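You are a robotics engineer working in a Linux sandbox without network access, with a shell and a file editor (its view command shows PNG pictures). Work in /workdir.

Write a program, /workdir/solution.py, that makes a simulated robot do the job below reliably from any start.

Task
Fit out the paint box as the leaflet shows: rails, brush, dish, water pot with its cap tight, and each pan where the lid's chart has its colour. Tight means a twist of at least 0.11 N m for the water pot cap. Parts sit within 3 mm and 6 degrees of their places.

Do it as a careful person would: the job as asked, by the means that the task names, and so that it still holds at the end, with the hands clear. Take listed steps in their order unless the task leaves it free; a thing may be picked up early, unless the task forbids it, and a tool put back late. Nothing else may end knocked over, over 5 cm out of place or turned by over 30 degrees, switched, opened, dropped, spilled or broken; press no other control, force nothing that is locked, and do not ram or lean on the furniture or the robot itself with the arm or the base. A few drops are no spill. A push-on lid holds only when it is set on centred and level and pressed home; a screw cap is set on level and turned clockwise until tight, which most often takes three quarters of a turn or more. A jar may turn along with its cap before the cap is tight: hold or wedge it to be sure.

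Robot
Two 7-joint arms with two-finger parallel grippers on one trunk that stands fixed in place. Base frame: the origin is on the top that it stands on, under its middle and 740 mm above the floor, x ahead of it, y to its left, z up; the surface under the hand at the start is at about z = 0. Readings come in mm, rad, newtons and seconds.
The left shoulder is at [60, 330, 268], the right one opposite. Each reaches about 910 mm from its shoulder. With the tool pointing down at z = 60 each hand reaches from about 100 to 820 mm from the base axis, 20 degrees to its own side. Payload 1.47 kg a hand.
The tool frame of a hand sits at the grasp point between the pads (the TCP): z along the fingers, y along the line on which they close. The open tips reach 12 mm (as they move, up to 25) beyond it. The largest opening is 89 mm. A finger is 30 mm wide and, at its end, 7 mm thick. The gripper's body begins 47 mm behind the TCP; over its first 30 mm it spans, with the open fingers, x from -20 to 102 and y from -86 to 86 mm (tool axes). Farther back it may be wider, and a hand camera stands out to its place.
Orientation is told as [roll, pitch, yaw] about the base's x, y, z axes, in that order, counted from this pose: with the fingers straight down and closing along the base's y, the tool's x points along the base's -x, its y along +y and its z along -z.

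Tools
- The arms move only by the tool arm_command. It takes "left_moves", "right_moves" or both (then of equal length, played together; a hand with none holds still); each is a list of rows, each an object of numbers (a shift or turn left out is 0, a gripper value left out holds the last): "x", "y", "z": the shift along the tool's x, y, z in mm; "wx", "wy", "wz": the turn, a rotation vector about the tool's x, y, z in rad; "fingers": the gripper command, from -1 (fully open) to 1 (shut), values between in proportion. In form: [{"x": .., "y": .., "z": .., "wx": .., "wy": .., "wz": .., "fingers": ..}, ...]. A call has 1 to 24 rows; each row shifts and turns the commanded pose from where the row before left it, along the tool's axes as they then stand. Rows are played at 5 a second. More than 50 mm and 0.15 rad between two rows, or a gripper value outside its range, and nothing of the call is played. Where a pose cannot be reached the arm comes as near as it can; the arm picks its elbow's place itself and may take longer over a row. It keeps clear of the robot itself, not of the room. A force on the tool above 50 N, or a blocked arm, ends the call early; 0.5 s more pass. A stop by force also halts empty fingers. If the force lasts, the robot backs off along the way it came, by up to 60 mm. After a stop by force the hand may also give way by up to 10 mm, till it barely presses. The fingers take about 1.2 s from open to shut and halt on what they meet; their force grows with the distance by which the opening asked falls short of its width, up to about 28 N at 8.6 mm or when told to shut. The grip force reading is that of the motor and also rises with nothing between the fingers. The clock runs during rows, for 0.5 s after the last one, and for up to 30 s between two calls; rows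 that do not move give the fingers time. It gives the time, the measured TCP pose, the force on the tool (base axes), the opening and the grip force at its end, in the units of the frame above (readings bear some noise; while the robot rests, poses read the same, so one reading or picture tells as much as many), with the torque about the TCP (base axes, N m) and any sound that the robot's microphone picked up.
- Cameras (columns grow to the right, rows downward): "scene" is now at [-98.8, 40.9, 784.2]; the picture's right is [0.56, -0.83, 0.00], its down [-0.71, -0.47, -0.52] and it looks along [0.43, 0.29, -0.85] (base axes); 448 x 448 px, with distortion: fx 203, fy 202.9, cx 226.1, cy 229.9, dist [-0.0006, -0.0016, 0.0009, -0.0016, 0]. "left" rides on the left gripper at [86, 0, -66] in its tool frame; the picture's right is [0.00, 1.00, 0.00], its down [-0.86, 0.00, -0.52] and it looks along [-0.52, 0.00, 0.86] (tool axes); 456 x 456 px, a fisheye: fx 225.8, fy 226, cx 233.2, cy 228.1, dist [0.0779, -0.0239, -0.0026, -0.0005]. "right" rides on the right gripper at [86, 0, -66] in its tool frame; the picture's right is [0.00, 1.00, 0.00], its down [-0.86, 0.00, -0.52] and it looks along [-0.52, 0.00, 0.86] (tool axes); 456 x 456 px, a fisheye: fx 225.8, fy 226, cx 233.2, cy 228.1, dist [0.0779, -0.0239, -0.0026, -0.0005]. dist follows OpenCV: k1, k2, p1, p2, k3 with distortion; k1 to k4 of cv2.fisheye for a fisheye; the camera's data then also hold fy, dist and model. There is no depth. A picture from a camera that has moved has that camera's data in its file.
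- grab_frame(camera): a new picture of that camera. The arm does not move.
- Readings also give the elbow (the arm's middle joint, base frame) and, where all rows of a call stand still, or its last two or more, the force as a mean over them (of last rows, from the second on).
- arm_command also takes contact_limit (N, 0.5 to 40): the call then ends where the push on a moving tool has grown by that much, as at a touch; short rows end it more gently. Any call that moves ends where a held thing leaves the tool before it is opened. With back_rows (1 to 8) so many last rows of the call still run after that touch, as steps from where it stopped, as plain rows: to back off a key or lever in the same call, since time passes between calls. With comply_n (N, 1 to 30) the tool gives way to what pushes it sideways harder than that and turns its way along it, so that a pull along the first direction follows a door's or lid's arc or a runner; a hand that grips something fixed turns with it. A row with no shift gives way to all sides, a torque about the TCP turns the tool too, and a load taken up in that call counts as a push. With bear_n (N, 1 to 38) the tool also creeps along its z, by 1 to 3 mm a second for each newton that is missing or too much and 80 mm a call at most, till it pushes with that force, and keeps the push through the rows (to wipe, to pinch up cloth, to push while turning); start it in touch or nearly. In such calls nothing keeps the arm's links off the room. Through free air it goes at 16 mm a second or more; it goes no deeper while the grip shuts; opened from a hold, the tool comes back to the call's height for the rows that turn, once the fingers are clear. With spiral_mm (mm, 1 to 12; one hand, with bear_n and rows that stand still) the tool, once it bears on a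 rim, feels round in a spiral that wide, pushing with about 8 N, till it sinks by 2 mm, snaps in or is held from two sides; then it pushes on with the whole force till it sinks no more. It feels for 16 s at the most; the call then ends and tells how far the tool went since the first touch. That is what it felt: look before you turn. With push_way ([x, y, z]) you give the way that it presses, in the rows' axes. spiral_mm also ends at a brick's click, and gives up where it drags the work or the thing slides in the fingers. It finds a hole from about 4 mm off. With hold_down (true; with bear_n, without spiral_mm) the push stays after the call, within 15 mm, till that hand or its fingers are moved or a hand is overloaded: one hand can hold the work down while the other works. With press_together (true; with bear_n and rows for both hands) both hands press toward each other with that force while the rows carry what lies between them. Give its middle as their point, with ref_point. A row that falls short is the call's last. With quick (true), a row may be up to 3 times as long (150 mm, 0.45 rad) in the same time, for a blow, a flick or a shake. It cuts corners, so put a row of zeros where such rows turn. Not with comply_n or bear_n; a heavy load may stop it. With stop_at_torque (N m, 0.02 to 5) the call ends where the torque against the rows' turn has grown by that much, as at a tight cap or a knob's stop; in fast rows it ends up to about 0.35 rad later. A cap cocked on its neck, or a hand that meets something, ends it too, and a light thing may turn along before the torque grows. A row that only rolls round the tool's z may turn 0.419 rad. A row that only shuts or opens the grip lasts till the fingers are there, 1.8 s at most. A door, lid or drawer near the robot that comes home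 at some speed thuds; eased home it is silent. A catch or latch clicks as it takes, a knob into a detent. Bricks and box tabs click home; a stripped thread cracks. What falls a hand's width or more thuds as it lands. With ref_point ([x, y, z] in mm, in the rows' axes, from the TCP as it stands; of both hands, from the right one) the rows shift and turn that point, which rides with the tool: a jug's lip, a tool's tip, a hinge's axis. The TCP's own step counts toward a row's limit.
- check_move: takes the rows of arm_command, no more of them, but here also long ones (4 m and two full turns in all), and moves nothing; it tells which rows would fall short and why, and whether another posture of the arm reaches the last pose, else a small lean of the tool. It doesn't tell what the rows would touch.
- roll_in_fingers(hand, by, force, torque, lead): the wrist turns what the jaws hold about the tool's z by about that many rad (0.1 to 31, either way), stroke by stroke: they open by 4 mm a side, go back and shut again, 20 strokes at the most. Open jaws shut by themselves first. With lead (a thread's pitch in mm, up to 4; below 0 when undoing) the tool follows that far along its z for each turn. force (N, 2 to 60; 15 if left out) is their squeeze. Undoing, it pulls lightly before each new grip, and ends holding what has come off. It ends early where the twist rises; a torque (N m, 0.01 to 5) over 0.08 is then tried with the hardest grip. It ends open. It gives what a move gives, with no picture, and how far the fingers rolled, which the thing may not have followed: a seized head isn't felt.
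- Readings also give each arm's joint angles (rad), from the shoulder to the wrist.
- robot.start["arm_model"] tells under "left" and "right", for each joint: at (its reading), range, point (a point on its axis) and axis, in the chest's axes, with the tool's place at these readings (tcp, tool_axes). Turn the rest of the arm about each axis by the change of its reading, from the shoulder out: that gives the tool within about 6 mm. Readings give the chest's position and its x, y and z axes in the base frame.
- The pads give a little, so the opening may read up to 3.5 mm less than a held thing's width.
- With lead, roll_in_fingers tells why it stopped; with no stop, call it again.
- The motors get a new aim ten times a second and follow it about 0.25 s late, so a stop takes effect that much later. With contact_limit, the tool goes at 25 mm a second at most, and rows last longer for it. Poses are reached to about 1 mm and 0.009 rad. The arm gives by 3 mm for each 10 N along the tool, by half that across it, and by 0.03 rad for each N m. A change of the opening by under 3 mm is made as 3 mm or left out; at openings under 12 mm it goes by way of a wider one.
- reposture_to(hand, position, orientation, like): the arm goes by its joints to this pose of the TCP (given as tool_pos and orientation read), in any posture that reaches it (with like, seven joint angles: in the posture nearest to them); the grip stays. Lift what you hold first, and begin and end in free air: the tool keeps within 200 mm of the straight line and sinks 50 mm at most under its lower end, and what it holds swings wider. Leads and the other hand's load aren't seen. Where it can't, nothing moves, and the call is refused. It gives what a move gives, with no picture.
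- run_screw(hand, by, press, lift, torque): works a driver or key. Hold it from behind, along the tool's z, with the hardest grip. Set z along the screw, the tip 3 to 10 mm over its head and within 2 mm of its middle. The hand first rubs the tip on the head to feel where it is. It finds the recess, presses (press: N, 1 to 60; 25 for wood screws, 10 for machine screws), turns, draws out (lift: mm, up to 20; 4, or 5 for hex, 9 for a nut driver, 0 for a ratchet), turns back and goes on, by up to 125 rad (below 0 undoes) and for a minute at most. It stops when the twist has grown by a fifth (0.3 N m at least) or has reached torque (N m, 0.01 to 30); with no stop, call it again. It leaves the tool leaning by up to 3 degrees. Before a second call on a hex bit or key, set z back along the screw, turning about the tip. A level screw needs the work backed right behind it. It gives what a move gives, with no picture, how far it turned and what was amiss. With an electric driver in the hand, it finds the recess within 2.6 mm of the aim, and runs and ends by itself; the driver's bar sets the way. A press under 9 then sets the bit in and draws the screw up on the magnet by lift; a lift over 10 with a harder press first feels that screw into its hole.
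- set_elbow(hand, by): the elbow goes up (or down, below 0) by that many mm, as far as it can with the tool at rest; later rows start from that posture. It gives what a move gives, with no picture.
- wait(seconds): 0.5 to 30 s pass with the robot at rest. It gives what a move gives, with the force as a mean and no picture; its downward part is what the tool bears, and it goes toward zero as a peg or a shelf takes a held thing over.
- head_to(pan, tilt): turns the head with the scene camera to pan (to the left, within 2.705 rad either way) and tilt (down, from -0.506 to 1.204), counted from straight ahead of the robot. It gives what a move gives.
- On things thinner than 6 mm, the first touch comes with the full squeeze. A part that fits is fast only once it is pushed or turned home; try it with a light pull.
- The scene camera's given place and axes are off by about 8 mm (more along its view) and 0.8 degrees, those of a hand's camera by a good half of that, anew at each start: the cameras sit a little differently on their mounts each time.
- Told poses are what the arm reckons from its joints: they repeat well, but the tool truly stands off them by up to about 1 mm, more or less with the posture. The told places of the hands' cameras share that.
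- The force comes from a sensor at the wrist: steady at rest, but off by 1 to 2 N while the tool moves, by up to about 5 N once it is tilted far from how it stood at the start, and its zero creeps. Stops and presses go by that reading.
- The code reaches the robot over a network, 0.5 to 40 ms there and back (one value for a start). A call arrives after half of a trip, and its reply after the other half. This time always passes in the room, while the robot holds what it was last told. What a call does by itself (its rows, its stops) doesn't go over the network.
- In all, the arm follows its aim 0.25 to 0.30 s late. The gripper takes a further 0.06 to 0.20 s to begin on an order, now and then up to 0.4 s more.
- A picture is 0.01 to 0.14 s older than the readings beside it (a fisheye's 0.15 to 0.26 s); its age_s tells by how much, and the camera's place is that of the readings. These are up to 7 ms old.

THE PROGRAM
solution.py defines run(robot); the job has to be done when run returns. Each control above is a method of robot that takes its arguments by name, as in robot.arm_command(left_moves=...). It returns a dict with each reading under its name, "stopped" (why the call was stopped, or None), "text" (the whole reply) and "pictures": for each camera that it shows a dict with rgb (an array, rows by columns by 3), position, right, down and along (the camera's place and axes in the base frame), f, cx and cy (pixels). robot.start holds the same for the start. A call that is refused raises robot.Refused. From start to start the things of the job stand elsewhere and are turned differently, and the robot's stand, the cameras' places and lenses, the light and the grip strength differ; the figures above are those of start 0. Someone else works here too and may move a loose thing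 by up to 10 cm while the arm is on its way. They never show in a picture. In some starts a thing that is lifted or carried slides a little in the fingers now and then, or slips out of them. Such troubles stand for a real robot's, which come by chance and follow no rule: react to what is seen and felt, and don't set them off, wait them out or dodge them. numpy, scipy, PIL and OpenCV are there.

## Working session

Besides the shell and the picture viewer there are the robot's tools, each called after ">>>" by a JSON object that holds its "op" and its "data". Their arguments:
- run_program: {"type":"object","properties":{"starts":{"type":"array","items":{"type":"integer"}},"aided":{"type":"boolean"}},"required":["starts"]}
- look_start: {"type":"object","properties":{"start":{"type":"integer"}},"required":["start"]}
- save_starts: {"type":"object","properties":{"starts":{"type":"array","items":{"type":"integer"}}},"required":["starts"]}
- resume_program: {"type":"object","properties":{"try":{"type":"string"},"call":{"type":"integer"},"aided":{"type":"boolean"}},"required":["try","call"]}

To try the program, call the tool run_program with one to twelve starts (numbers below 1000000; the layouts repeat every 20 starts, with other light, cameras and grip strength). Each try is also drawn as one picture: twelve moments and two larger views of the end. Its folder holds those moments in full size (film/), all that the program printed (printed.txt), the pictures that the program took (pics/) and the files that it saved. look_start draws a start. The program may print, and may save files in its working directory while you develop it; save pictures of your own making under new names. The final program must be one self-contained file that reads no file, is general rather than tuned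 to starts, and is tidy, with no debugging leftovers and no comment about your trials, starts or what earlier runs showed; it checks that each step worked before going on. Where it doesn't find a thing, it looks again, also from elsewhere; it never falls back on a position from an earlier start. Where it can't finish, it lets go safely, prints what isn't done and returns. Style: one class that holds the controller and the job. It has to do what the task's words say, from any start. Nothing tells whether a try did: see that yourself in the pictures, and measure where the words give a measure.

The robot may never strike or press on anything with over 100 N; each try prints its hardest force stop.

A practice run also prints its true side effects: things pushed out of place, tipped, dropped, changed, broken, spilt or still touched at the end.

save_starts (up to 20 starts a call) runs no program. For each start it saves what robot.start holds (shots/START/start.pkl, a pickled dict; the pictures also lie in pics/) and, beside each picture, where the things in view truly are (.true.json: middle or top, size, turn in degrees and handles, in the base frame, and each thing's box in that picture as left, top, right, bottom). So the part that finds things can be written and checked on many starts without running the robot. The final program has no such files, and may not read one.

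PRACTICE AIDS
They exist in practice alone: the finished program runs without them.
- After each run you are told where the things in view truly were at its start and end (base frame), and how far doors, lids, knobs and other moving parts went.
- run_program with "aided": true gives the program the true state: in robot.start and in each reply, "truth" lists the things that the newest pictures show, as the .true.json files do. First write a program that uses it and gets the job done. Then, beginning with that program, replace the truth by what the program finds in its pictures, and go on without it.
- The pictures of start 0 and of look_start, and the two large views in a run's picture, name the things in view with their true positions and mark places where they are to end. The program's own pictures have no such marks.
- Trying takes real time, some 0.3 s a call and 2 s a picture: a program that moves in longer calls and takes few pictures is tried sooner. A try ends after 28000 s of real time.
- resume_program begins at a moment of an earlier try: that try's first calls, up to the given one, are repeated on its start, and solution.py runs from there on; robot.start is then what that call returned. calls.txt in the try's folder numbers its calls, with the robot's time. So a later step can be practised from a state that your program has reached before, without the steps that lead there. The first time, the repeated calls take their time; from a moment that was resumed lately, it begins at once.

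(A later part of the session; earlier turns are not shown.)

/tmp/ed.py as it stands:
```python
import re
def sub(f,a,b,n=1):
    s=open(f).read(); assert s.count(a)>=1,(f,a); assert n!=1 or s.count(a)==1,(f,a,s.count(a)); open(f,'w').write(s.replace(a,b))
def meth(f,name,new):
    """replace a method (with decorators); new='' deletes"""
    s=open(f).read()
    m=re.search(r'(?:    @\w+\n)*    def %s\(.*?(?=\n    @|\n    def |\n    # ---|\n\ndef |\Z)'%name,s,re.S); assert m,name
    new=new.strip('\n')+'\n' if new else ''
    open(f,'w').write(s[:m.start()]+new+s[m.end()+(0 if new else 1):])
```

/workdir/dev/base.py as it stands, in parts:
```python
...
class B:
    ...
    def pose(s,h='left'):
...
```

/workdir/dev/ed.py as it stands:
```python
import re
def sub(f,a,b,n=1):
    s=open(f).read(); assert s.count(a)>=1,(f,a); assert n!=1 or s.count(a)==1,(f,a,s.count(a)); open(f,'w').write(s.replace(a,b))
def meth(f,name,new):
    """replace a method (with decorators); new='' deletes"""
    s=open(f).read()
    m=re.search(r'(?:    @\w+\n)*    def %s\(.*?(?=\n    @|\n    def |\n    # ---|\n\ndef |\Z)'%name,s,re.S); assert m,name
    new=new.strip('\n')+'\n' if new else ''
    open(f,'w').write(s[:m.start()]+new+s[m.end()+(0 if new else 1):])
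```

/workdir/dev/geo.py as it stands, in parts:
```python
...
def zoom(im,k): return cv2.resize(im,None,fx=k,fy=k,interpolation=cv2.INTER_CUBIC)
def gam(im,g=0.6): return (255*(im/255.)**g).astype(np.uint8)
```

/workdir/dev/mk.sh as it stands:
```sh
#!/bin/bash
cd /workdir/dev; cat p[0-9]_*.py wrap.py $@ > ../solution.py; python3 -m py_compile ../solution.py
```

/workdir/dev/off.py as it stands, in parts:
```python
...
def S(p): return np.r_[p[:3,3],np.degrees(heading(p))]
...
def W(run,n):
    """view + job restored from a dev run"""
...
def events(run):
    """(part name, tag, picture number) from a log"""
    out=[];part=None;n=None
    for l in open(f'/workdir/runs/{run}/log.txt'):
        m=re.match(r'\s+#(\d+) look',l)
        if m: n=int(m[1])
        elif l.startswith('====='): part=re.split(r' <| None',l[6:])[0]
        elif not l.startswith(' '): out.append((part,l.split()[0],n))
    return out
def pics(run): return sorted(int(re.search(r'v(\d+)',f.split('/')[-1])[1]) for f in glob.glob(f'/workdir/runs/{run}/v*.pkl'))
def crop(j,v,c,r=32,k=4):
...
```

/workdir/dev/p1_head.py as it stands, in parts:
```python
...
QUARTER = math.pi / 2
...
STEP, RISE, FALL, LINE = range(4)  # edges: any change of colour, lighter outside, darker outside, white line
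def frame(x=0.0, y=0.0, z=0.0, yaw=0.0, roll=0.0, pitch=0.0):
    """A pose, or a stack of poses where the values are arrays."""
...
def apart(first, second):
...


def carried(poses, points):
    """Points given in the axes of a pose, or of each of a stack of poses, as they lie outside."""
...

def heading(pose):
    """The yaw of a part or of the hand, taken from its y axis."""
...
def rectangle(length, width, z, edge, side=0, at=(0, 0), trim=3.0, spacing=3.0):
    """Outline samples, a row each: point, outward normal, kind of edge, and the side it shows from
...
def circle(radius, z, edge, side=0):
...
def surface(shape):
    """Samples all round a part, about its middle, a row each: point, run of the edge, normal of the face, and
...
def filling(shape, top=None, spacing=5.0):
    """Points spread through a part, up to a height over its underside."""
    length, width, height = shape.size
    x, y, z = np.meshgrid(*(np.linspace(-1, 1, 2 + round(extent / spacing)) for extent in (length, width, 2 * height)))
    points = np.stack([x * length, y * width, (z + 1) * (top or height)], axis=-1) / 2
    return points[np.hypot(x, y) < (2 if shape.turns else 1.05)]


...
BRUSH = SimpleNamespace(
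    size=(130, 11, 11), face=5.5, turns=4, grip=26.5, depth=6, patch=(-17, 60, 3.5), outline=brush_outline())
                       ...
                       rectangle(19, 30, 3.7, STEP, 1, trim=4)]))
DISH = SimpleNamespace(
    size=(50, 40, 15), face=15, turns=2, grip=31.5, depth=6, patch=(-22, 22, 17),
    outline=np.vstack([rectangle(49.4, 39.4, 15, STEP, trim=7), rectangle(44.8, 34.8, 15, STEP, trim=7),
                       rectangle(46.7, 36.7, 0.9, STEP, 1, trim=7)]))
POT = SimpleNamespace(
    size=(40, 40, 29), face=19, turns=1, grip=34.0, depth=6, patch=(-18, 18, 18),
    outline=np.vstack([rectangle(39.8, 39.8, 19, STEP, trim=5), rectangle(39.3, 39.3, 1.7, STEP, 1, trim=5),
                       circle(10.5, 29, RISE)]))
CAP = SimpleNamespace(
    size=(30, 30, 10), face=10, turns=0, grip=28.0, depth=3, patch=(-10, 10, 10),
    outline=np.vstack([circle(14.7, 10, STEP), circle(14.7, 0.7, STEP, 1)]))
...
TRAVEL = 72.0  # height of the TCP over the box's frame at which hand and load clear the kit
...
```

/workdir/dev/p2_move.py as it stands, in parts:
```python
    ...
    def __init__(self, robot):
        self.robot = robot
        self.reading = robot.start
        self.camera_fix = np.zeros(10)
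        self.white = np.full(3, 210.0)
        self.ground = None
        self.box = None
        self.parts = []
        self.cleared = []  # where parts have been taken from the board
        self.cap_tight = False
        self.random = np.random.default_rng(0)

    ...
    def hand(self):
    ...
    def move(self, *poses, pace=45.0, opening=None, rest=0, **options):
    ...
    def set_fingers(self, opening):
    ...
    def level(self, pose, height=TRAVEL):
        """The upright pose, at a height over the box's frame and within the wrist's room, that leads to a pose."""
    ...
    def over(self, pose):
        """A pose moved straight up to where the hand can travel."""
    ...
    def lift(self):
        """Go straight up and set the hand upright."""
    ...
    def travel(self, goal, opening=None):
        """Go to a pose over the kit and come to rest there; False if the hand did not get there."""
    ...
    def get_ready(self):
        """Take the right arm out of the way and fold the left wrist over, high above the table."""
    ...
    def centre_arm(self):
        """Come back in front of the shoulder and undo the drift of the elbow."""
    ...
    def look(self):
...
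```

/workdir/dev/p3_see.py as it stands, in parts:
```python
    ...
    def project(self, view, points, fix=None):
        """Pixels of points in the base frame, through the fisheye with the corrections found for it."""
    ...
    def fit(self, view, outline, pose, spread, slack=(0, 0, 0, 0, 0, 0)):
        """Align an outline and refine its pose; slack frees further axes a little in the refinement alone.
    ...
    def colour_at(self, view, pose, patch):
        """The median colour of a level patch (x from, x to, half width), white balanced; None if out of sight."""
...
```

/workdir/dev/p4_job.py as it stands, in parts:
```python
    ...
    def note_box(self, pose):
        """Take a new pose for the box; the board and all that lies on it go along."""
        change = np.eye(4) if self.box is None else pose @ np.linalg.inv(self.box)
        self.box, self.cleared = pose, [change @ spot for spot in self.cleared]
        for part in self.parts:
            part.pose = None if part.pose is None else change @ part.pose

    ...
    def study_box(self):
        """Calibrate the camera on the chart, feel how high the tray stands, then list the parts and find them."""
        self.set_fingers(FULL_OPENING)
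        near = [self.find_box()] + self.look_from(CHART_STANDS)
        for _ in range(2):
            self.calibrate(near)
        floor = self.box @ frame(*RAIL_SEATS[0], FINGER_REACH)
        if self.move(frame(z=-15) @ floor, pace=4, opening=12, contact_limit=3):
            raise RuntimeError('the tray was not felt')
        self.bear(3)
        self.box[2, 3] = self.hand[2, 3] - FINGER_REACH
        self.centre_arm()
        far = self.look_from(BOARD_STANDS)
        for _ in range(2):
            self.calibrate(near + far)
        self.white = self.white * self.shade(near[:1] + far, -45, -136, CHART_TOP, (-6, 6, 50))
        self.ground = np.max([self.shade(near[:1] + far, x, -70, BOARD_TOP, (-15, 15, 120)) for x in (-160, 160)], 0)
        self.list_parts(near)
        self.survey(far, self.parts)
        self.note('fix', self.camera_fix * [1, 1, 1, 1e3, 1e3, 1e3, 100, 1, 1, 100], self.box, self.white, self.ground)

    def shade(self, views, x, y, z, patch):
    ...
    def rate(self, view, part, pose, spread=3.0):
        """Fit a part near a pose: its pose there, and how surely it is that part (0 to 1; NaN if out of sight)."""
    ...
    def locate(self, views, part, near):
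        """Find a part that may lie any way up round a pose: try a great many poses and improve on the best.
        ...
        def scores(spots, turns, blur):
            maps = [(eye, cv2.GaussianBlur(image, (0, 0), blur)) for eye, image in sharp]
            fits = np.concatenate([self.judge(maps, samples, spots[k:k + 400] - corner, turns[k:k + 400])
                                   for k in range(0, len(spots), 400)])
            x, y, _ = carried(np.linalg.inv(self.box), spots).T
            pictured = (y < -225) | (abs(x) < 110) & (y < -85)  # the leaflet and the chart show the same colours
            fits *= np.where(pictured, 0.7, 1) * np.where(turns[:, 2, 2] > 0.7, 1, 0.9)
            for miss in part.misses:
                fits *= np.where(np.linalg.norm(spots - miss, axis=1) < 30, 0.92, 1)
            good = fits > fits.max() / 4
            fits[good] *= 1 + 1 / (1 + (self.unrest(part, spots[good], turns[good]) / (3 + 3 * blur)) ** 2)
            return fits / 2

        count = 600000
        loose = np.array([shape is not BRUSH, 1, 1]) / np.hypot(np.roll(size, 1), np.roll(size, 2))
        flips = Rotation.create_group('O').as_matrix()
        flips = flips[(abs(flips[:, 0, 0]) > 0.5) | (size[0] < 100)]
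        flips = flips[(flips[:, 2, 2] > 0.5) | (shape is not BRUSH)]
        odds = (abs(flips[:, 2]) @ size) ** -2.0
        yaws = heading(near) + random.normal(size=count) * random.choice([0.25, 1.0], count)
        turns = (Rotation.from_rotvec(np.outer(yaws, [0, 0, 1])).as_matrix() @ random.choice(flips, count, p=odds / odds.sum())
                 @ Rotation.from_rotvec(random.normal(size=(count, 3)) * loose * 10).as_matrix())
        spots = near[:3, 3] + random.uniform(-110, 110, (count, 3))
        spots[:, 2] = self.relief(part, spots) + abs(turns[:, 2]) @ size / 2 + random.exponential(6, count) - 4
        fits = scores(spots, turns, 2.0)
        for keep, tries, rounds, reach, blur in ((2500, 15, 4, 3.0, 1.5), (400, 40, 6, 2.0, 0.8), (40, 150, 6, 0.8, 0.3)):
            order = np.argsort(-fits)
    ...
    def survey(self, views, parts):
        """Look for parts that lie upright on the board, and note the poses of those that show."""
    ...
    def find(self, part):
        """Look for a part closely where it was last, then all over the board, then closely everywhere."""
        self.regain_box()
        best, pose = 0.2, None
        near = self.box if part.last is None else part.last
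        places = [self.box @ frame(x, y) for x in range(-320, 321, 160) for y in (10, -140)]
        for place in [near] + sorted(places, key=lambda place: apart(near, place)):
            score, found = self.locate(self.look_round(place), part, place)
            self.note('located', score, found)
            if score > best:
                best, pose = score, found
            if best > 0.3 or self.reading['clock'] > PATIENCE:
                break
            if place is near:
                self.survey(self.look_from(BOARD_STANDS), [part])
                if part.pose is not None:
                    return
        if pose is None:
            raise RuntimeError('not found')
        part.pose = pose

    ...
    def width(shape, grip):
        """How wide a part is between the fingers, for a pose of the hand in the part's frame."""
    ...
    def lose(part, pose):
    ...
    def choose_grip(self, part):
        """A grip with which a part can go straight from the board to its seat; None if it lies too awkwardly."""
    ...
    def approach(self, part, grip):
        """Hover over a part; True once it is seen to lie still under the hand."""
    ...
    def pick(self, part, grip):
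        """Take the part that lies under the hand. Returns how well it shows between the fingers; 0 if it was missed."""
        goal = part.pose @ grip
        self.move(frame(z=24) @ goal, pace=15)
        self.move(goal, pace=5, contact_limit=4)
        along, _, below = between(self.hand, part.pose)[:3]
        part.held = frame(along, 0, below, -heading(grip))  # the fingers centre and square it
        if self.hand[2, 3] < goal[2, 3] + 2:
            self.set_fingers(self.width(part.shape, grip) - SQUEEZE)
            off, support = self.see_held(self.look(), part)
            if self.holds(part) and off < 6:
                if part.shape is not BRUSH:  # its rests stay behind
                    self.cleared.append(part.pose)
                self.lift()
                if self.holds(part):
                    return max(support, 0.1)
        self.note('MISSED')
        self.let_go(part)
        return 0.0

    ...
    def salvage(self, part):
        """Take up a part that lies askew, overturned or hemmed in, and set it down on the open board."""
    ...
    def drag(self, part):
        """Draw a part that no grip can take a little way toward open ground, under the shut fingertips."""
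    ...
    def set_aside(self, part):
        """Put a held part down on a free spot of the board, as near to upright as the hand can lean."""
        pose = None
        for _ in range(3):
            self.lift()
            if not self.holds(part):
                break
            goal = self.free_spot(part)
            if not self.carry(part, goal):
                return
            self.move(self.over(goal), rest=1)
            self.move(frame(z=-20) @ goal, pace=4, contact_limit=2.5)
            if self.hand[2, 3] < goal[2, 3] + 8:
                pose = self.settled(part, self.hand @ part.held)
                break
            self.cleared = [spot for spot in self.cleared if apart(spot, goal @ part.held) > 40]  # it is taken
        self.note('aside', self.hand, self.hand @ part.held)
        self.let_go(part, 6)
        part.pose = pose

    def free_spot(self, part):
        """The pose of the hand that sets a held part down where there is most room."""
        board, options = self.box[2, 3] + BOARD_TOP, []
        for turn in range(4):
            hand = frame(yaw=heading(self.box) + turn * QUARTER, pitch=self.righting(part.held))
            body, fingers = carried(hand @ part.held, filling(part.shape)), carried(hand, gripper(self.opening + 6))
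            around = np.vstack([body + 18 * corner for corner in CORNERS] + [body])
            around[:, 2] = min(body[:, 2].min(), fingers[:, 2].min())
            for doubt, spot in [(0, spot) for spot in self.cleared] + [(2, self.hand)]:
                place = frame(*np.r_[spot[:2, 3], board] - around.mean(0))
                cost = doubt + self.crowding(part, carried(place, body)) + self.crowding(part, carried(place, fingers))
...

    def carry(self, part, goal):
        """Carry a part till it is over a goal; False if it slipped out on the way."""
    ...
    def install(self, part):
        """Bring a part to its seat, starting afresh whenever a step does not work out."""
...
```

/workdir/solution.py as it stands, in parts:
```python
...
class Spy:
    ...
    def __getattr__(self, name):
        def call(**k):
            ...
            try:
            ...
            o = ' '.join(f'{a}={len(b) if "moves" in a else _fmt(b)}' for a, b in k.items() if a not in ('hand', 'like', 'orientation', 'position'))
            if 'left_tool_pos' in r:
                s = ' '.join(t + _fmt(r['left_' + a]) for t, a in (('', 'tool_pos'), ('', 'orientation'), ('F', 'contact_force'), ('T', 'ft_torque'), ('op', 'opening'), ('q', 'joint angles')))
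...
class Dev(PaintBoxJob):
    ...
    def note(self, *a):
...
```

```bash
cd /workdir/dev; cat > /tmp/a.py <<'E'
from ed import *
sub('p1_head.py',"self.cleared = []  # where parts have been taken from the board","self.spots = []  # where parts lay on the open board",) if 'self.cleared' in open('p1_head.py').read() else sub('p2_move.py',"self.cleared = []  # where parts have been taken from the board","self.spots = []  # where parts lay on the open board")
f='p4_job.py'
sub(f,"self.box, self.cleared = pose, [change @ spot for spot in self.cleared]","self.box, self.spots = pose, [change @ spot for spot in self.spots]")
sub(f,"""                if part.shape is not BRUSH:  # its rests stay behind
                    self.cleared.append(part.pose)
""","")
sub(f,"self.cleared = [spot for spot in self.cleared if","self.spots = [spot for spot in self.spots if")
sub(f,"for spot in self.cleared] + [(2","for spot in self.spots] + [(2")
sub(f,"""        self.survey(far, self.parts)
""","""        self.survey(far, self.parts)
        self.spots = [part.pose for part in self.parts if part.pose is not None and part.shape is not BRUSH]
""")
sub(f,"np.where(turns[:, 2, 2] > 0.7, 1, 0.9)","np.where(turns[:, :, 2] @ near[:3, 2] > 0.5, 1, 0.9)")
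E
python3 - < /tmp/a.py; grep -n cleared p*.py
cat > final.sh <<'E'
#!/bin/bash
cd /workdir/dev; cat p[0-9]_*.py | grep -v -E '^\s*self\.(note\(|dbg )' > ../solution.py; python3 -m py_compile ../solution.py; wc ../solution.py
E
chmod +x final.sh
cat > x_hard.py <<'E'


def drop(j, part, x, y, yaw=0, height=TRAVEL, pitch=0.0):
    for _ in range(3):
        if part.pose is None: j.find(part)
        j.centre_arm()
        g = j.choose_grip(part)
        if g is not None and j.approach(part, g) and j.pick(part, g):
            break
    else:
        return
    at = j.box @ frame(x, y, height, yaw - heading(part.held), pitch=pitch)
    if not j.carry(part, at): return
    j.move(j.over(at))
    j.move(at, pace=4, contact_limit=2)
    j.lose(part, j.hand @ part.held); part.held = None
    j.set_fingers(j.opening + (25 if height == TRAVEL else 4)); j.lift()


def flip(j, part):
    F = frame(z=part.shape.size[2], roll=math.pi)
    for _ in range(3):
        if part.pose is None: j.find(part)
        if part.pose[2, 2] < -0.8: break
        j.centre_arm()
        part.pose = part.pose @ F
        j.salvage(part)
        j.lose(part, part.last @ F)
        if part.last[2, 2] < -0.8: break
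    m = (part.last @ frame(z=part.shape.size[2] / 2))[:3, 3]
    j.lose(part, frame(*m, heading(part.last)))
    part.misses, part.drags = [], 0


def run(robot):
    global PATIENCE
    j = Dev(robot)
    j.get_ready(); j.study_box()
    P = j.parts
    if abs(sum(robot.start['left_tool_pos']) - 1066.5) < 1:
        first = P[:2]
        plan = [(13, -79.5, 31, 0, 50), (14, -106, -29), (15, -97, -27), (8, -42, 52), (9, -112, 50), (10, -45, -3)]
    else:
        first = [P[1], P[0], P[14]]
        plan = [(13,), (15,)]
    for p in first:
        j.install(p)
    for k, *how in plan:
        j.note('=====', 'drop', P[k].name)
        try:
            PATIENCE = j.reading['clock'] + 200
            drop(j, P[k], *how) if how else flip(j, P[k])
            PATIENCE = j.reading['clock'] + (400 if how else 200)
            j.install(P[k])
        except RuntimeError as e:
            j.note('TROUBLE', e)
    j.lift()
E
./mk.sh x_hard.py
```

```text
(no output)
```

>>> {"op": "run_program", "data": {"starts": [5,6], "aided": true}}

```text
start 5: the program ran to its end; ended at 1257 s after 640 calls; force stops 0; side effects: none; picture: runs/026_start5/film.png
truly, at the start (base frame, mm): pan rail middle [328.0, 630.0, 16.0], turned -90.0 degrees; pan rail middle [328.0, 150.0, 16.0], turned -90.0 degrees; yellow paint pan middle [255.0, 590.0, 15.0], turned -90.0 degrees; orange paint pan middle [190.0, 100.0, 15.0], turned -90.0 degrees; red paint pan middle [190.0, 620.0, 15.0], turned -90.0 degrees; pink paint pan middle [255.0, 130.0, 15.0], turned -90.0 degrees; purple paint pan middle [190.0, 220.0, 15.0], turned -90.0 degrees; blue paint pan middle [255.0, 650.0, 15.0], turned -90.0 degrees; teal paint pan middle [190.0, 160.0, 15.0], turned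 -90.0 degrees; green paint pan middle [190.0, 560.0, 15.0], turned -90.0 degrees; brown paint pan middle [255.0, 190.0, 15.0], turned -90.0 degrees; black paint pan middle [190.0, 680.0, 15.0], turned -90.0 degrees; red travel brush middle [400.0, 630.0, 23.0], turned -90.0 degrees; square mixing dish middle [405.0, 75.0, 17.0], turned -90.0 degrees; square water pot middle [405.0, 200.0, 24.0], turned -90.0 degrees; water pot cap middle [405.0, 140.0, 14.0], turned -90.0 degrees
truly, at the end (base frame, mm): pan rail middle [259.0, 425.0, 20.0], turned -90.0 degrees; pan rail middle [198.0, 425.0, 20.0], turned -90.0 degrees; yellow paint pan middle [255.0, 590.0, 15.0], turned -90.0 degrees; orange paint pan middle [190.0, 100.0, 15.0], turned -90.0 degrees; red paint pan middle [190.0, 620.0, 15.0], turned -90.0 degrees; pink paint pan middle [255.0, 130.0, 15.0], turned -90.0 degrees; purple paint pan middle [190.0, 220.0, 15.0], turned -90.0 degrees; blue paint pan middle [255.0, 650.0, 15.0], turned -90.0 degrees; teal paint pan middle [190.0, 160.0, 15.0], turned -90.0 degrees; green paint pan middle [198.0, 425.0, 29.0], turned 90.0 degrees; brown paint pan middle [198.0, 398.0, 29.0], turned -90.0 degrees; black paint pan middle [198.0, 371.0, 29.0], turned -90.0 degrees; red travel brush middle [400.0, 630.0, 23.0], turned -90.0 degrees; square mixing dish middle [200.0, 316.0, 21.0], turned -90.0 degrees; square water pot middle [408.0, 225.0, 24.0], turned -90.0 degrees; water pot cap middle [256.0, 295.0, 26.0], turned -91.0 degrees

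start 6: the program ran to its end; ended at 813 s after 467 calls; force stops 0; side effects: none; picture: runs/026_start6/film.png
truly, at the start (base frame, mm): pan rail middle [328.0, 630.0, 16.0], turned -90.0 degrees; pan rail middle [328.0, 150.0, 16.0], turned -90.0 degrees; yellow paint pan middle [255.0, 590.0, 15.0], turned -90.0 degrees; orange paint pan middle [190.0, 100.0, 15.0], turned -90.0 degrees; red paint pan middle [190.0, 620.0, 15.0], turned -90.0 degrees; pink paint pan middle [255.0, 130.0, 15.0], turned -90.0 degrees; purple paint pan middle [190.0, 220.0, 15.0], turned -90.0 degrees; blue paint pan middle [255.0, 650.0, 15.0], turned -90.0 degrees; teal paint pan middle [190.0, 160.0, 15.0], turned -90.0 degrees; green paint pan middle [190.0, 560.0, 15.0], turned -90.0 degrees; brown paint pan middle [255.0, 190.0, 15.0], turned -90.0 degrees; black paint pan middle [190.0, 680.0, 15.0], turned -90.0 degrees; red travel brush middle [400.0, 630.0, 23.0], turned -90.0 degrees; square mixing dish middle [405.0, 75.0, 17.0], turned -90.0 degrees; square water pot middle [405.0, 200.0, 24.0], turned -90.0 degrees; water pot cap middle [405.0, 140.0, 14.0], turned -90.0 degrees
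truly, at the end (base frame, mm): pan rail middle [259.0, 424.0, 20.0], turned -90.0 degrees; pan rail middle [199.0, 424.0, 20.0], turned -90.0 degrees; yellow paint pan middle [255.0, 590.0, 15.0], turned -90.0 degrees; orange paint pan middle [190.0, 100.0, 15.0], turned -90.0 degrees; red paint pan middle [190.0, 620.0, 15.0], turned -90.0 degrees; pink paint pan middle [255.0, 130.0, 15.0], turned -90.0 degrees; purple paint pan middle [190.0, 220.0, 15.0], turned -90.0 degrees; blue paint pan middle [255.0, 650.0, 15.0], turned -90.0 degrees; teal paint pan middle [190.0, 160.0, 15.0], turned -90.0 degrees; green paint pan middle [190.0, 560.0, 15.0], turned -90.0 degrees; brown paint pan middle [255.0, 190.0, 15.0], turned -90.0 degrees; black paint pan middle [190.0, 680.0, 15.0], turned -90.0 degrees; red travel brush middle [400.0, 630.0, 23.0], turned -90.0 degrees; square mixing dish middle [200.0, 316.0, 21.0], turned -90.0 degrees; square water pot middle [258.0, 316.0, 28.0], turned -90.0 degrees; water pot cap middle [328.0, 149.0, 14.0], turned 178.0 degrees
```

```bash
cd /workdir/dev; ./ev.sh 026_
```

```text
## 026_start5 640 calls; F (10, 134) hover>0.68 held>0.57 felt<3.2 sits>0.72,<1.1 final(1)>0.00,<0.0
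   #72 drop dish: h0.79 g-0.7/0.63
   #87 dish None: #99 located 0.56 <196 313 19 -89 t13> #102 salvage 0.96 <203 307 52 -89 t13> <-5 0 -33 0 t5> #113 aside <326 142 44 -90 t6> <328 150 11 -90> h0.68 g-0.1/0.62 g0.4/0.57 f(-0.4,-0.2,0.3) s(-0.5,-0.3)0.72
   #138 drop water pot: h0.79 g-0.8/0.69
   #153 water pot None: #165 located 0.33 <256 321 44 91 t167> #168 salvage 0.31 <257 333 57 -88 t26> <5 -0 -16 179 t142> #180 aside <328 176 41 90 t60> <328 164 29 -91 t81> #195 located 0.38 <325 111 37 -0 t179> #198 salvage 0.23 <325 119 45 -90 t26> <3 0 -9 90 t154> #210 aside <328 172 39 90 t60> <327 165 31 179 t94> #225 located 0.24 <328 166 29 -89 t92> #243 located 0.25 <327 166 29 -89 t92> #252 located 0.26 <328 148 28 -90 t83> #261 located 0.25 <326 166 30 -27 t92> #271 located 0.24 <327 166 31 90 t96> #280 located 0.13 <298 305 57 62 t109> #289 located 0.16 <222 307 53 -177 t97> #298 located 0.19 <285 472 64 -7 t116> #307 located 0.18 <229 473 54 177 t119> #317 located 0.07 <373 810 21 176 t92> {#318  left hand out of reach, approached as far as the arm can: row 1 (row 1: jo} #321 salvage 0.35 <328 175 39 -90 t22> <20 0 -20 -0 t62> #345 aside <407 208 49 90 t60> <406 200 21 89 t1> #347 TROUBLE it would not go in
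   #347 drop cap: h0.72 g0.6/0.61
   #362 cap None: #362 TROUBLE the water pot is not in
   #362 drop pan 1 frontR: h0.97 g-0.4/0.97 {#375  left hand out of reach, approached as far as the arm can: row 10 (row 10: } {#376  left hand out of reach, approached as far as the arm can: row 1 (row 1: th} {#377  left hand out of reach, approached as far as the arm can: row 1 (row 1: th}
   #378 pan 1 frontR None: #391 located 0.42 <227 361 36 -153 t165> #397 salvage 2.04 <220 373 55 -61 t21> <6 1 -22 -91 t151> #407 aside <406 163 42 90 t60> <404 147 25 -16 t93> #422 located 0.37 <405 146 24 -60 t91> #425 salvage 0.89 <408 126 41 102 t20> <14 -0 -22 78 t73> #435 aside <406 89 34 89 t60> <405 78 11 176 t13> #450 located 0.47 <406 79 9 -0> h0.99 g-0.3/0.78 g0.7/0.91 f(1.1,-0.1,-1.1) s(0.5,0.1)0.89
   #472 drop pan 2 frontR: h0.91 g-0.3/0.89
   #487 pan 2 frontR None: #499 located 0.36 <178 279 18 -88 t89> #502 salvage 1.81 <178 260 37 91 t3> <18 0 -19 179 t87> #512 aside <255 201 37 90 t60> <255 193 12 -92 t27> #526 located 0.46 <255 194 8 -90> h0.90 g-0.0/0.84 g-0.3/0.75 f(0.8,-0.3,3.2) #554 aside <255 191 40 90> <255 190 8 90> h0.91 g-0.5/0.94 g0.5/0.86 f(0.2,0.4,-0.7) s(-0.7,0.8)0.80
   #576 drop pan 3 frontR: h0.95 g0.5/0.95
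   #590 pan 3 frontR None: #603 located 0.49 <237 335 19 -0 t2> #608 salvage 2.65 <239 333 52 89 t5> <2 -0 -33 -90 t6> #618 aside <253 187 42 89> <254 191 10 -0 t6> h0.96 g0.6/0.81 g0.0/0.64 f(-0.0,0.2,-0.7) s(-0.0,0.6)0.75
## 026_start6 467 calls; F (8, 69) hover>0.46 held>0.30 felt<7.1 sits>0.31,<0.8 final(1)>0.00,<0.0
   #94 drop dish: #96 salvage 0.76 <404 77 40 -93 t25> <-4 -0 -15 -0 t155> #108 aside <328 171 39 89 t61> <327 155 36 89 t94> #123 located 0.30 <327 142 34 89 t90> #126 salvage 0.44 <327 137 54 89 t21> <11 0 -26 -179 t69> #136 aside <327 165 36 89 t60> <327 149 13 -89 t9>
   #138 dish None: #151 located 0.51 <326 145 8 -89> h0.50 g-2.2/0.39 g-0.2/0.37 f(-0.6,-2.8,7.1) #180 aside <326 148 41 179> <327 148 9 89> h0.06 #199 located 0.57 <307 243 9 -92> #211 salvage 0.46 <307 241 36 -92 t2> <-0 -0 -27 -0> #222 aside <327 148 36 -90 t1> <327 148 9 -90> h0.46 g-0.4/0.43 g1.1/0.30 f(-0.2,-0.3,0.7) s(0.3,0.1)0.31
   #245 drop cap: #248 salvage 0.99 <400 145 37 -56 t10> <4 -0 -19 180 t170> #258 aside <328 167 40 89 t60> <327 153 26 -90 t110> #273 located 0.49 <330 174 9 138 t10> #276 salvage 1.32 <329 168 39 84 t18> <0 0 -21 89 t152> #286 aside <329 173 38 89 t60> <328 154 27 165 t92> #301 located 0.49 <329 131 9 23 t4> #304 salvage 1.13 <330 133 39 -137 t14> <-2 0 -20 -90 t162> #316 aside <328 172 38 90 t60> <327 154 29 0 t102>
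   #318 cap None: #331 located 0.54 <330 133 9 -26 t3> h0.49 g-0.0/0.83 g0.2/0.78 f(1.1,1.5,2.5) #364 aside <327 148 37 179> <327 148 9 89> h0.54 g0.4/0.67 g-0.7/0.82 f(0.4,-0.6,2.5) #393 aside <327 148 37 179> <327 148 8 89> h0.50 g-0.5/0.74 g0.3/0.82 f(-3.3,1.6,2.3) #428 aside <328 148 36 179> <328 148 8 89> h0.52 g-0.0/0.74 g0.2/0.77 f(1.8,-0.9,2.6) #465 aside <327 148 37 179> <327 148 9 89> #467 TROUBLE it would not go in
```

```bash
cd /workdir/dev; cat > /tmp/a.py <<'E'
from off import *
rows=[]
for run,nm,ns in (('026_start5','square water pot',(165,195,225)),('026_start6','dish',(123,151,199)),('026_start6','cap',(273,301,331))):
    P=pics(run)
    for n in ns:
        ms=[m for m in P if m<=n][-4:]
        T=[t for m in ms for t in W(run,m)[1].truth if t['name'].endswith(nm)]
        t=T[-1]; print(run,n,nm,t['centre'],t.get('yaw'),t.get('tilt'),T[0]['centre'])
        rows.append(np.hstack([crop(*W(run,m),t['centre'],r=45,k=2) for m in ms]))
rows.append(rows[0]*0)
im=np.hstack([np.vstack(rows[:5]),np.vstack(rows[5:])])
cv2.imwrite('/tmp/o.png',im[...,::-1])
E
python3 - < /tmp/a.py
```

```text
026_start5 165 square water pot [258.0, 326.0, 31.0] 90.0 158 [258.0, 326.0, 31.0]
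026_start5 195 square water pot [327.0, 112.0, 24.0] -92.0 180 [327.0, 112.0, 24.0]
026_start5 225 square water pot [328.0, 152.0, 29.0] 90.0 90 [328.0, 152.0, 29.0]
026_start6 123 dish [328.0, 150.0, 34.0] 87.0 90 [328.0, 150.0, 34.0]
026_start6 151 dish [327.0, 147.0, 17.0] -89.0 180 [327.0, 147.0, 17.0]
026_start6 199 dish [307.0, 245.0, 17.0] -93.0 180 [307.0, 245.0, 17.0]
026_start6 273 cap [330.0, 178.0, 14.0] -66.0 180 [330.0, 178.0, 14.0]
026_start6 301 cap [329.0, 133.0, 14.0] -56.0 180 [329.0, 133.0, 14.0]
026_start6 331 cap [330.0, 135.0, 14.0] 173.0 180 [330.0, 135.0, 14.0]
```

View /tmp/o.png

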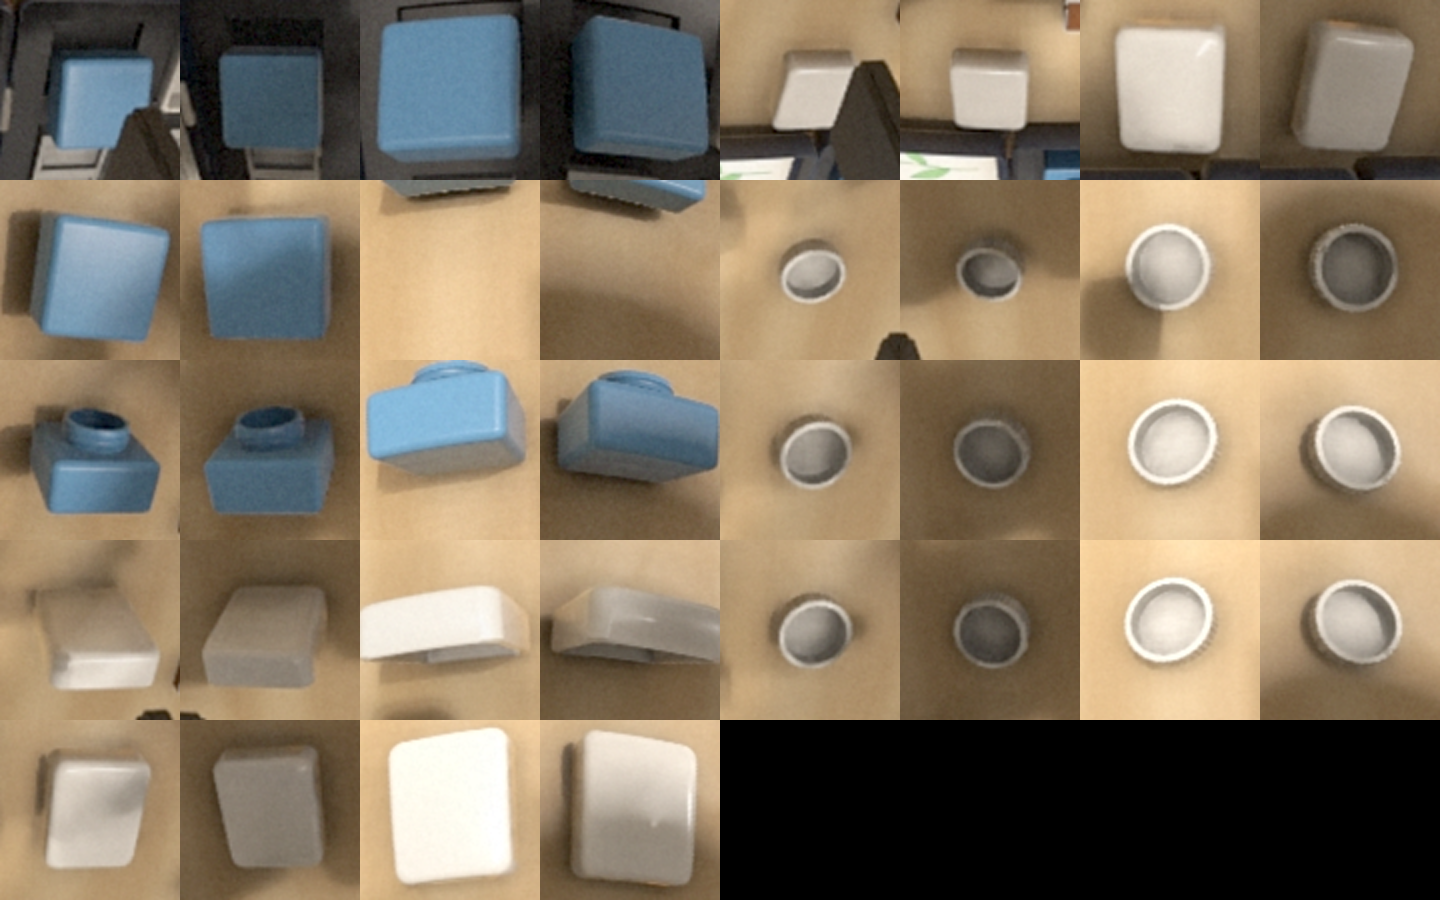

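```bash
cd /workdir/dev; cat > /tmp/a.py <<'E'
from off import *
res={}
ims=[]
for d in sorted(glob.glob('/workdir/runs/0[12]*')):
    run=d.split('/')[-1]
    if not os.path.exists(d+'/log.txt') or not pics(run): continue
    try: E=events(run)
    except Exception: continue
    for part,tag,n in E:
        if tag!='hover' or part is None: continue
        k={'dish':13,'cap':15}.get(part.replace('drop ','').strip())
        if k is None: continue
        try: j,v=W(run,n)
        except Exception as e: continue
        j.ground=getattr(j,'ground',None)
        p=j.parts[k]
        if p.pose is None: continue
        sh=p.shape
        pose,sup=j.fit(v,sh.outline,p.pose,(4,4,0,0,0,.12*(k==13)))
        if k==13:
            F=np.vstack([rectangle(46.7,36.7,14.1,STEP,trim=7),rectangle(49.4,39.4,0.3,STEP,1,trim=7)])
            r=[j.fit(v,F,p.pose,(4,4,0,0,0,.12))[1]]+[j.fit(v,rectangle(44.8,34.8,15,e,trim=7),pose,(0,)*6)[1] for e in (STEP,RISE)]+[j.fit(v,rectangle(43,33,1.5,STEP,-1,trim=7),pose,(0,)*6)[1]]
        else:
            r=[j.fit(v,circle(q,10,RISE),pose,(1.5,1.5,0,0,0,0))[1] for q in (12,12.5,13)]
        print(run[:3],run[9:],n,part.strip()[-4:],'%.2f'%sup,np.array(r))
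        if k==13 and len(ims)<40: ims.append(crop(j,v,pose[:3,3]+[0,0,8],r=60,k=2))
ims=ims[-12:]
cv2.imwrite('/tmp/o.png',np.vstack([np.hstack(ims[:6]),np.hstack(ims[6:])])[...,::-1])
E
python3 - < /tmp/a.py | sort -k4,4 -s | paste - -
```

```text
026 5 353  cap 0.79 [0.28 0.25 0.31]	015 22 472 cap 0.89 [0.22 0.25 0.22]
016 23 369 cap 0.96 [0.19 0.19 0.19]	016 24 435 cap 0.94 [0.25 0.22 0.22]
018 5 380 cap 0.94 [0.28 0.22 0.25]	018 5 388 cap 0.87 [0.31 0.31 0.31]
018 5 394 cap 0.91 [0.33 0.28 0.36]	018 6 358 cap 0.13 [0.   0.03 0.  ]
018 6 364 cap 0.91 [0.06 0.03 0.03]	022 26 393 cap 0.96 [0.31 0.28 0.28]
022 28 403 cap 0.91 [0.25 0.25 0.22]	022 29 5710 cap 0.91 [0.11 0.11 0.11]
026 6 336 cap 0.74 [0.47 0.94 0.81]	026 6 371 cap 0.83 [0.47 0.97 0.94]
026 6 400 cap 0.74 [0.56 0.92 0.81]	026 6 435 cap 0.79 [0.53 1.   0.97]
015 21 422 dish 0.90 [0.75 0.93 0.93 1.  ]	015 21 445 dish 0.59 [0.76 0.52 0.33 0.36]
015 21 456 dish 0.48 [0.54 0.48 0.07 0.07]	015 22 434 dish 0.87 [0.99 1.   1.   0.86]
016 23 328 dish 0.71 [0.69 0.94 0.69 0.5 ]	016 24 311 dish 0.81 [0.58 0.98 0.96 0.86]
016 24 315 dish 0.78 [0.57 0.94 0.89 0.79]	016 24 333 dish 0.35 [0.42 0.15 0.   0.21]
016 24 339 dish 0.41 [0.5  0.43 0.2  0.29]	016 24 346 dish 0.30 [0.5  0.19 0.11 0.  ]
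016 24 353 dish 0.51 [0.46 0.54 0.46 0.4 ]	016 24 357 dish 0.49 [0.43 0.43 0.28 0.14]
016 24 368 dish 0.29 [0.36 0.33 0.11 0.29]	016 24 378 dish 0.84 [0.65 0.85 0.61 0.  ]
016 24 391 dish 0.95 [0.9 1.  1.  1. ]	018 5 329 dish 0.87 [0.68 0.96 0.98 0.79]
018 5 333 dish 0.93 [0.71 0.98 0.98 0.43]	018 6 331 dish 0.77 [0.58 0.91 0.7  0.36]
018 6 335 dish 0.91 [0.65 1.   1.   0.36]	022 26 315 dish 0.90 [0.94 0.93 0.93 0.86]
022 28 359 dish 0.95 [0.82 0.94 0.94 0.93]	022 29 386 dish 0.95 [0.78 0.96 0.96 0.57]
022 29 637 dish 0.85 [0.75 1.   1.   0.5 ]	022 29 5365 dish 0.12 [0.12 0.22 0.22 0.  ]
022 29 5397 dish 0.92 [0.81 0.98 1.   0.93]	024 29 43 dish 0.90 [0.71 0.8  0.8  1.  ]
026 5 77 dish 0.88 [0.67 0.98 0.98 0.57]	026 5 121 dish 0.81 [0.78 0.91 0.91 0.71]
026 6 156 dish 0.56 [0.51 0.17 0.17 0.07]	026 6 187 dish 0.12 [0.11 0.11 0.09 0.14]
026 6 230 dish 0.50 [0.61 0.04 0.   0.  ]	
```

View /tmp/o.png

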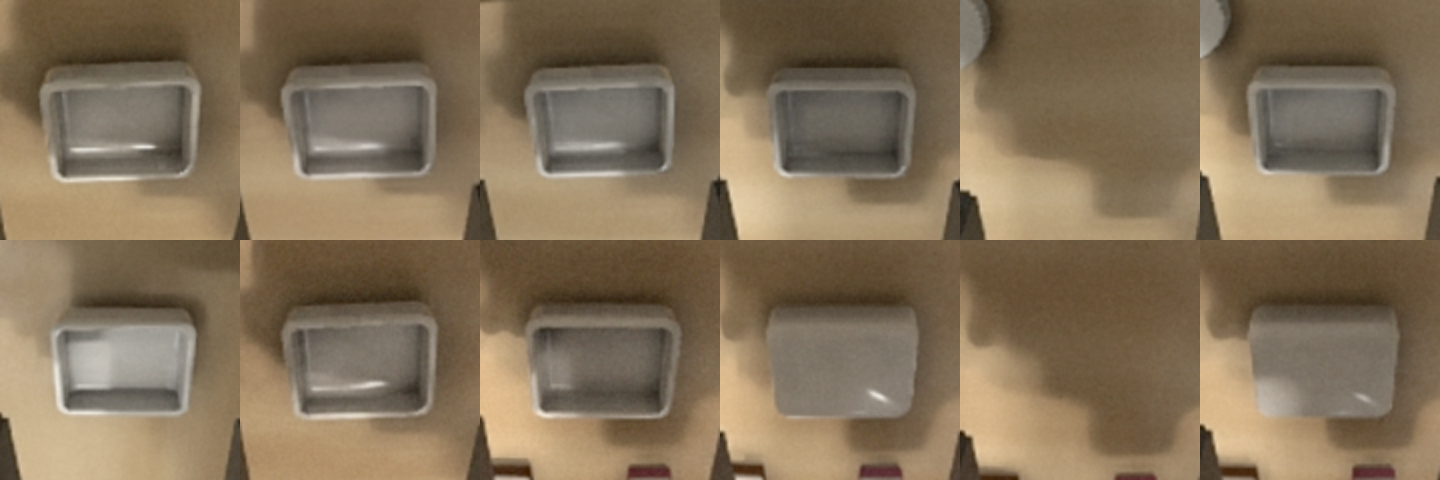

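```bash
cd /workdir/dev; cat > /tmp/a.py <<'E'
from ed import *
f='p1_head.py'
sub(f,'''DISH = SimpleNamespace(''','''DISH_MOUTH, CAP_MOUTH = rectangle(44.8, 34.8, 15, STEP, trim=7), circle(12.5, 10, RISE)
DISH = SimpleNamespace(''')
sub(f,'''    outline=np.vstack([rectangle(49.4, 39.4, 15, STEP, trim=7), rectangle(44.8, 34.8, 15, STEP, trim=7),
                       rectangle(46.7, 36.7, 0.9, STEP, 1, trim=7)]))''','''    outline=np.vstack([rectangle(49.4, 39.4, 15, STEP, trim=7), DISH_MOUTH, rectangle(46.7, 36.7, 0.9, STEP, 1, trim=7)]))''')
f='p4_job.py'
sub(f,'''        flips = flips[(flips[:, 2, 2] > 0.5) | (shape is not BRUSH)]
''','''        flips = flips[flips[:, 2, 2] > (0.5 if shape is BRUSH else -0.5 if shape is CAP or shape is DISH else -2)]
''')
meth(f,'approach','''    def overturned(self, view, part):
        """Whether the cap or the dish lies upside down, which only their mouths tell."""
        if part.shape is CAP:
            return self.fit(view, CAP_MOUTH, part.pose, (1, 1, 0, 0, 0, 0))[1] > 0.7
        return part.shape is DISH and self.fit(view, DISH_MOUTH, part.pose, (0, 0, 0, 0, 0, 0))[1] < 0.3

    def approach(self, part, grip):
        """Hover over a part; True once it is seen to lie still and upright under the hand."""
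        for _ in range(3):
            expected = part.pose
            self.travel(self.level(expected @ grip), self.width(part.shape, grip) + 9)
            view = self.look()
            part.pose, sureness = self.rate(view, part, expected, 4)
            self.note('hover', part.pose, sureness, round(heading(grip) / QUARTER))
            if sureness > 0.33 and self.overturned(view, part):
                self.note('OVERTURNED')
                part.pose = part.pose @ frame(z=part.shape.size[2], roll=math.pi)
                return False
            if not sureness > 0.45:
                break
            if apart(expected, part.pose) < 3:
                return True
        self.lose(part, expected)
        return False
''')
E
python3 - < /tmp/a.py
cat > /tmp/a.py <<'E'
from off import *
run='026_start5'; P=pics(run); ims=[]
for n in (165,225):
    ms=[m for m in P if m<=n][-4:]
    j,v=W(run,n); views=[W(run,m)[1] for m in ms]; p=j.parts[14]
    s,pose=j.locate(views,p,p.last); print(s,S(pose),np.degrees(np.arccos(pose[2,2])),pose[:3,2])
    sm=surface(p.shape); pts=carried(pose@frame(z=14.5),sm[:,:3]); nr=sm[:,6:9]@pose[:3,:3].T
    row=[]
    for w in views:
        k=4;r=45;im=zoom(gam(w.image,.6),k).copy(); vis=((w.camera[:3,3]-pts)*nr).sum(1)>0
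        for u,t in zip(j.project(w,pts)[vis],sm[vis,9]): cv2.circle(im,tuple(int(a) for a in np.rint((u+.5)*k-.5)),2,(255,0,0) if t==0 else (0,255,0),-1)
        u=np.clip(j.project(w,pts.mean(0)),r,455-r).astype(int)*k; row.append(im[u[1]-r*k:u[1]+r*k,u[0]-r*k:u[0]+r*k])
        print([np.round(c,2) for c in [j.colour_at(w,frame(*pts.mean(0)),(-5,5,5))]])
    ims.append(np.hstack(row))
cv2.imwrite('/tmp/o.png',np.vstack(ims)[...,::-1])
E
python3 - < /tmp/a.py
```

```text
0.32776913 [256.77 321.88  44.07  92.29] 167.36648972393195 [-0.01  0.22 -0.98]
[array([0.37, 0.57, 0.78])]
[array([0.14, 0.23, 0.32])]
[array([0.29, 0.5 , 0.72])]
[array([0.2 , 0.31, 0.43])]
0.2364344 [328.38 166.86  29.38 -88.98] 91.73260419026256 [ 0.02 -1.   -0.03]
[array([0.22, 0.36, 0.5 ])]
[array([0.18, 0.3 , 0.41])]
[array([0.45, 0.75, 1.05])]
[array([0.21, 0.32, 0.45])]
```

View /tmp/o.png

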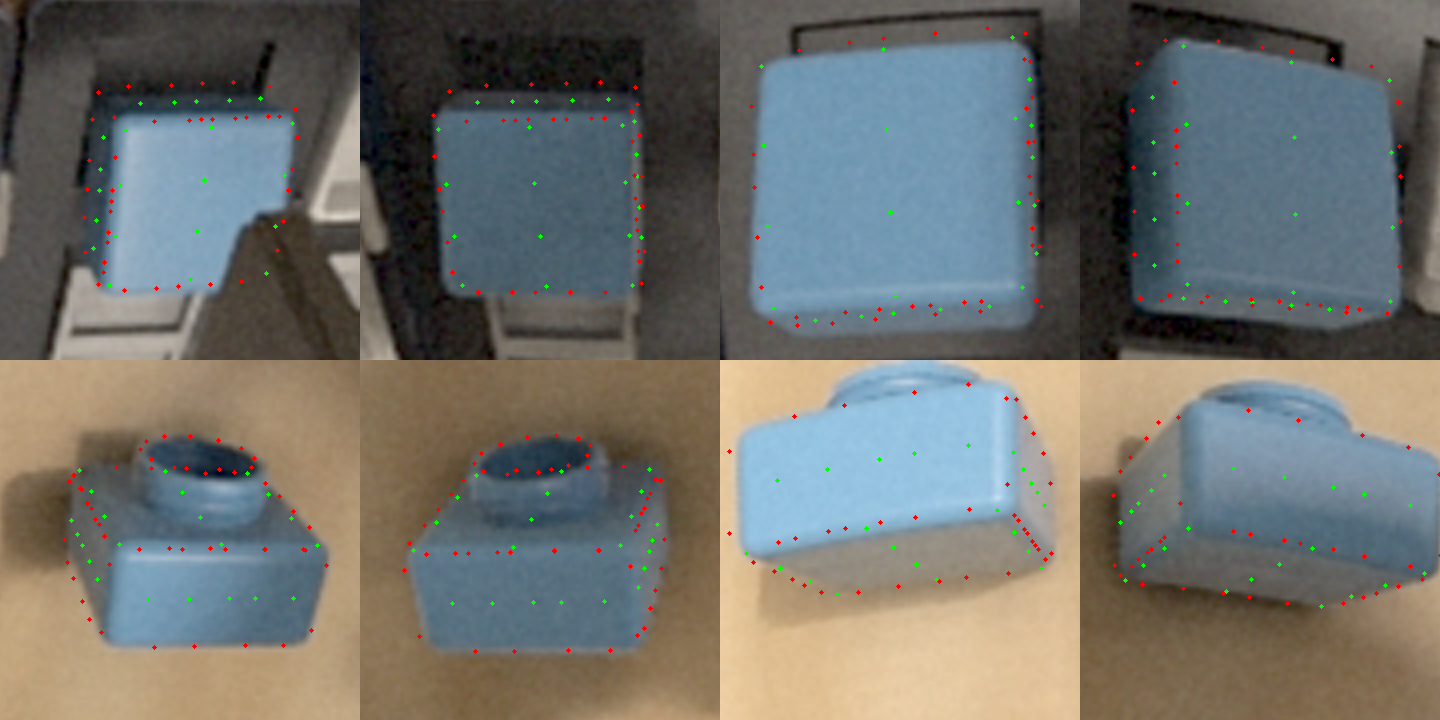

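```bash
cd /workdir/dev; cat > /tmp/a.py <<'E'
from ed import *
sub('p1_head.py',"""    return points[np.hypot(x, y) < (2 if shape.turns else 1.05)]""","""    neck = (points[..., 2] > shape.face) & (shape is POT)
    return points[np.hypot(x, y) < np.where(neck, 0.6, 2 if shape.turns else 1.05)]""")
f='p4_job.py'
sub(f,"""            if best > 0.3 or self.reading['clock'] > PATIENCE:""","""            expected = pose is not None and np.linalg.norm((pose - near)[:2, 3]) < 40
            if best > 0.3 or expected or self.reading['clock'] > PATIENCE:""")
f='x_hard.py'
s=open(f).read(); s=s[:s.index('def run(robot):')]+'''class Bind(Dev):
    once = True

    def play(self, rows, arm='left', **o):
        r = super().play(rows, arm, **o)
        if 'stop_at_torque' in o and self.once:
            self.once = False
            return False
        return r


def run(robot):
    global PATIENCE
    five = abs(sum(robot.start['left_tool_pos']) - 1066.5) < 1
    j = (Bind if five else Dev)(robot)
    j.get_ready(); j.study_box()
    P = j.parts
    if five:
        first = [P[1]]
        plan = [(13, -79.5, 44, 0, 62), (8, -75, 50, 0, 60)]
        last = P[14:]
    else:
        first = [P[1], P[14]]
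        plan = [(13,), (15,)]
        last = []
    for p in first:
        j.install(p)
    for k, *how in plan:
        j.note('=====', 'drop', P[k].name)
        try:
            PATIENCE = j.reading['clock'] + 200
            drop(j, P[k], *how) if how else flip(j, P[k])
            if how:
                j.find(P[k]); j.centre_arm(); j.drag(P[k])
            PATIENCE = j.reading['clock'] + 330
            j.install(P[k])
        except RuntimeError as e:
            j.note('TROUBLE', e)
    for p in last:
        PATIENCE = j.reading['clock'] + 250
        j.install(p)
    j.lift()
'''
open(f,'w').write(s)
E
python3 - < /tmp/a.py; ./mk.sh x_hard.py
```

```text
(no output)
```

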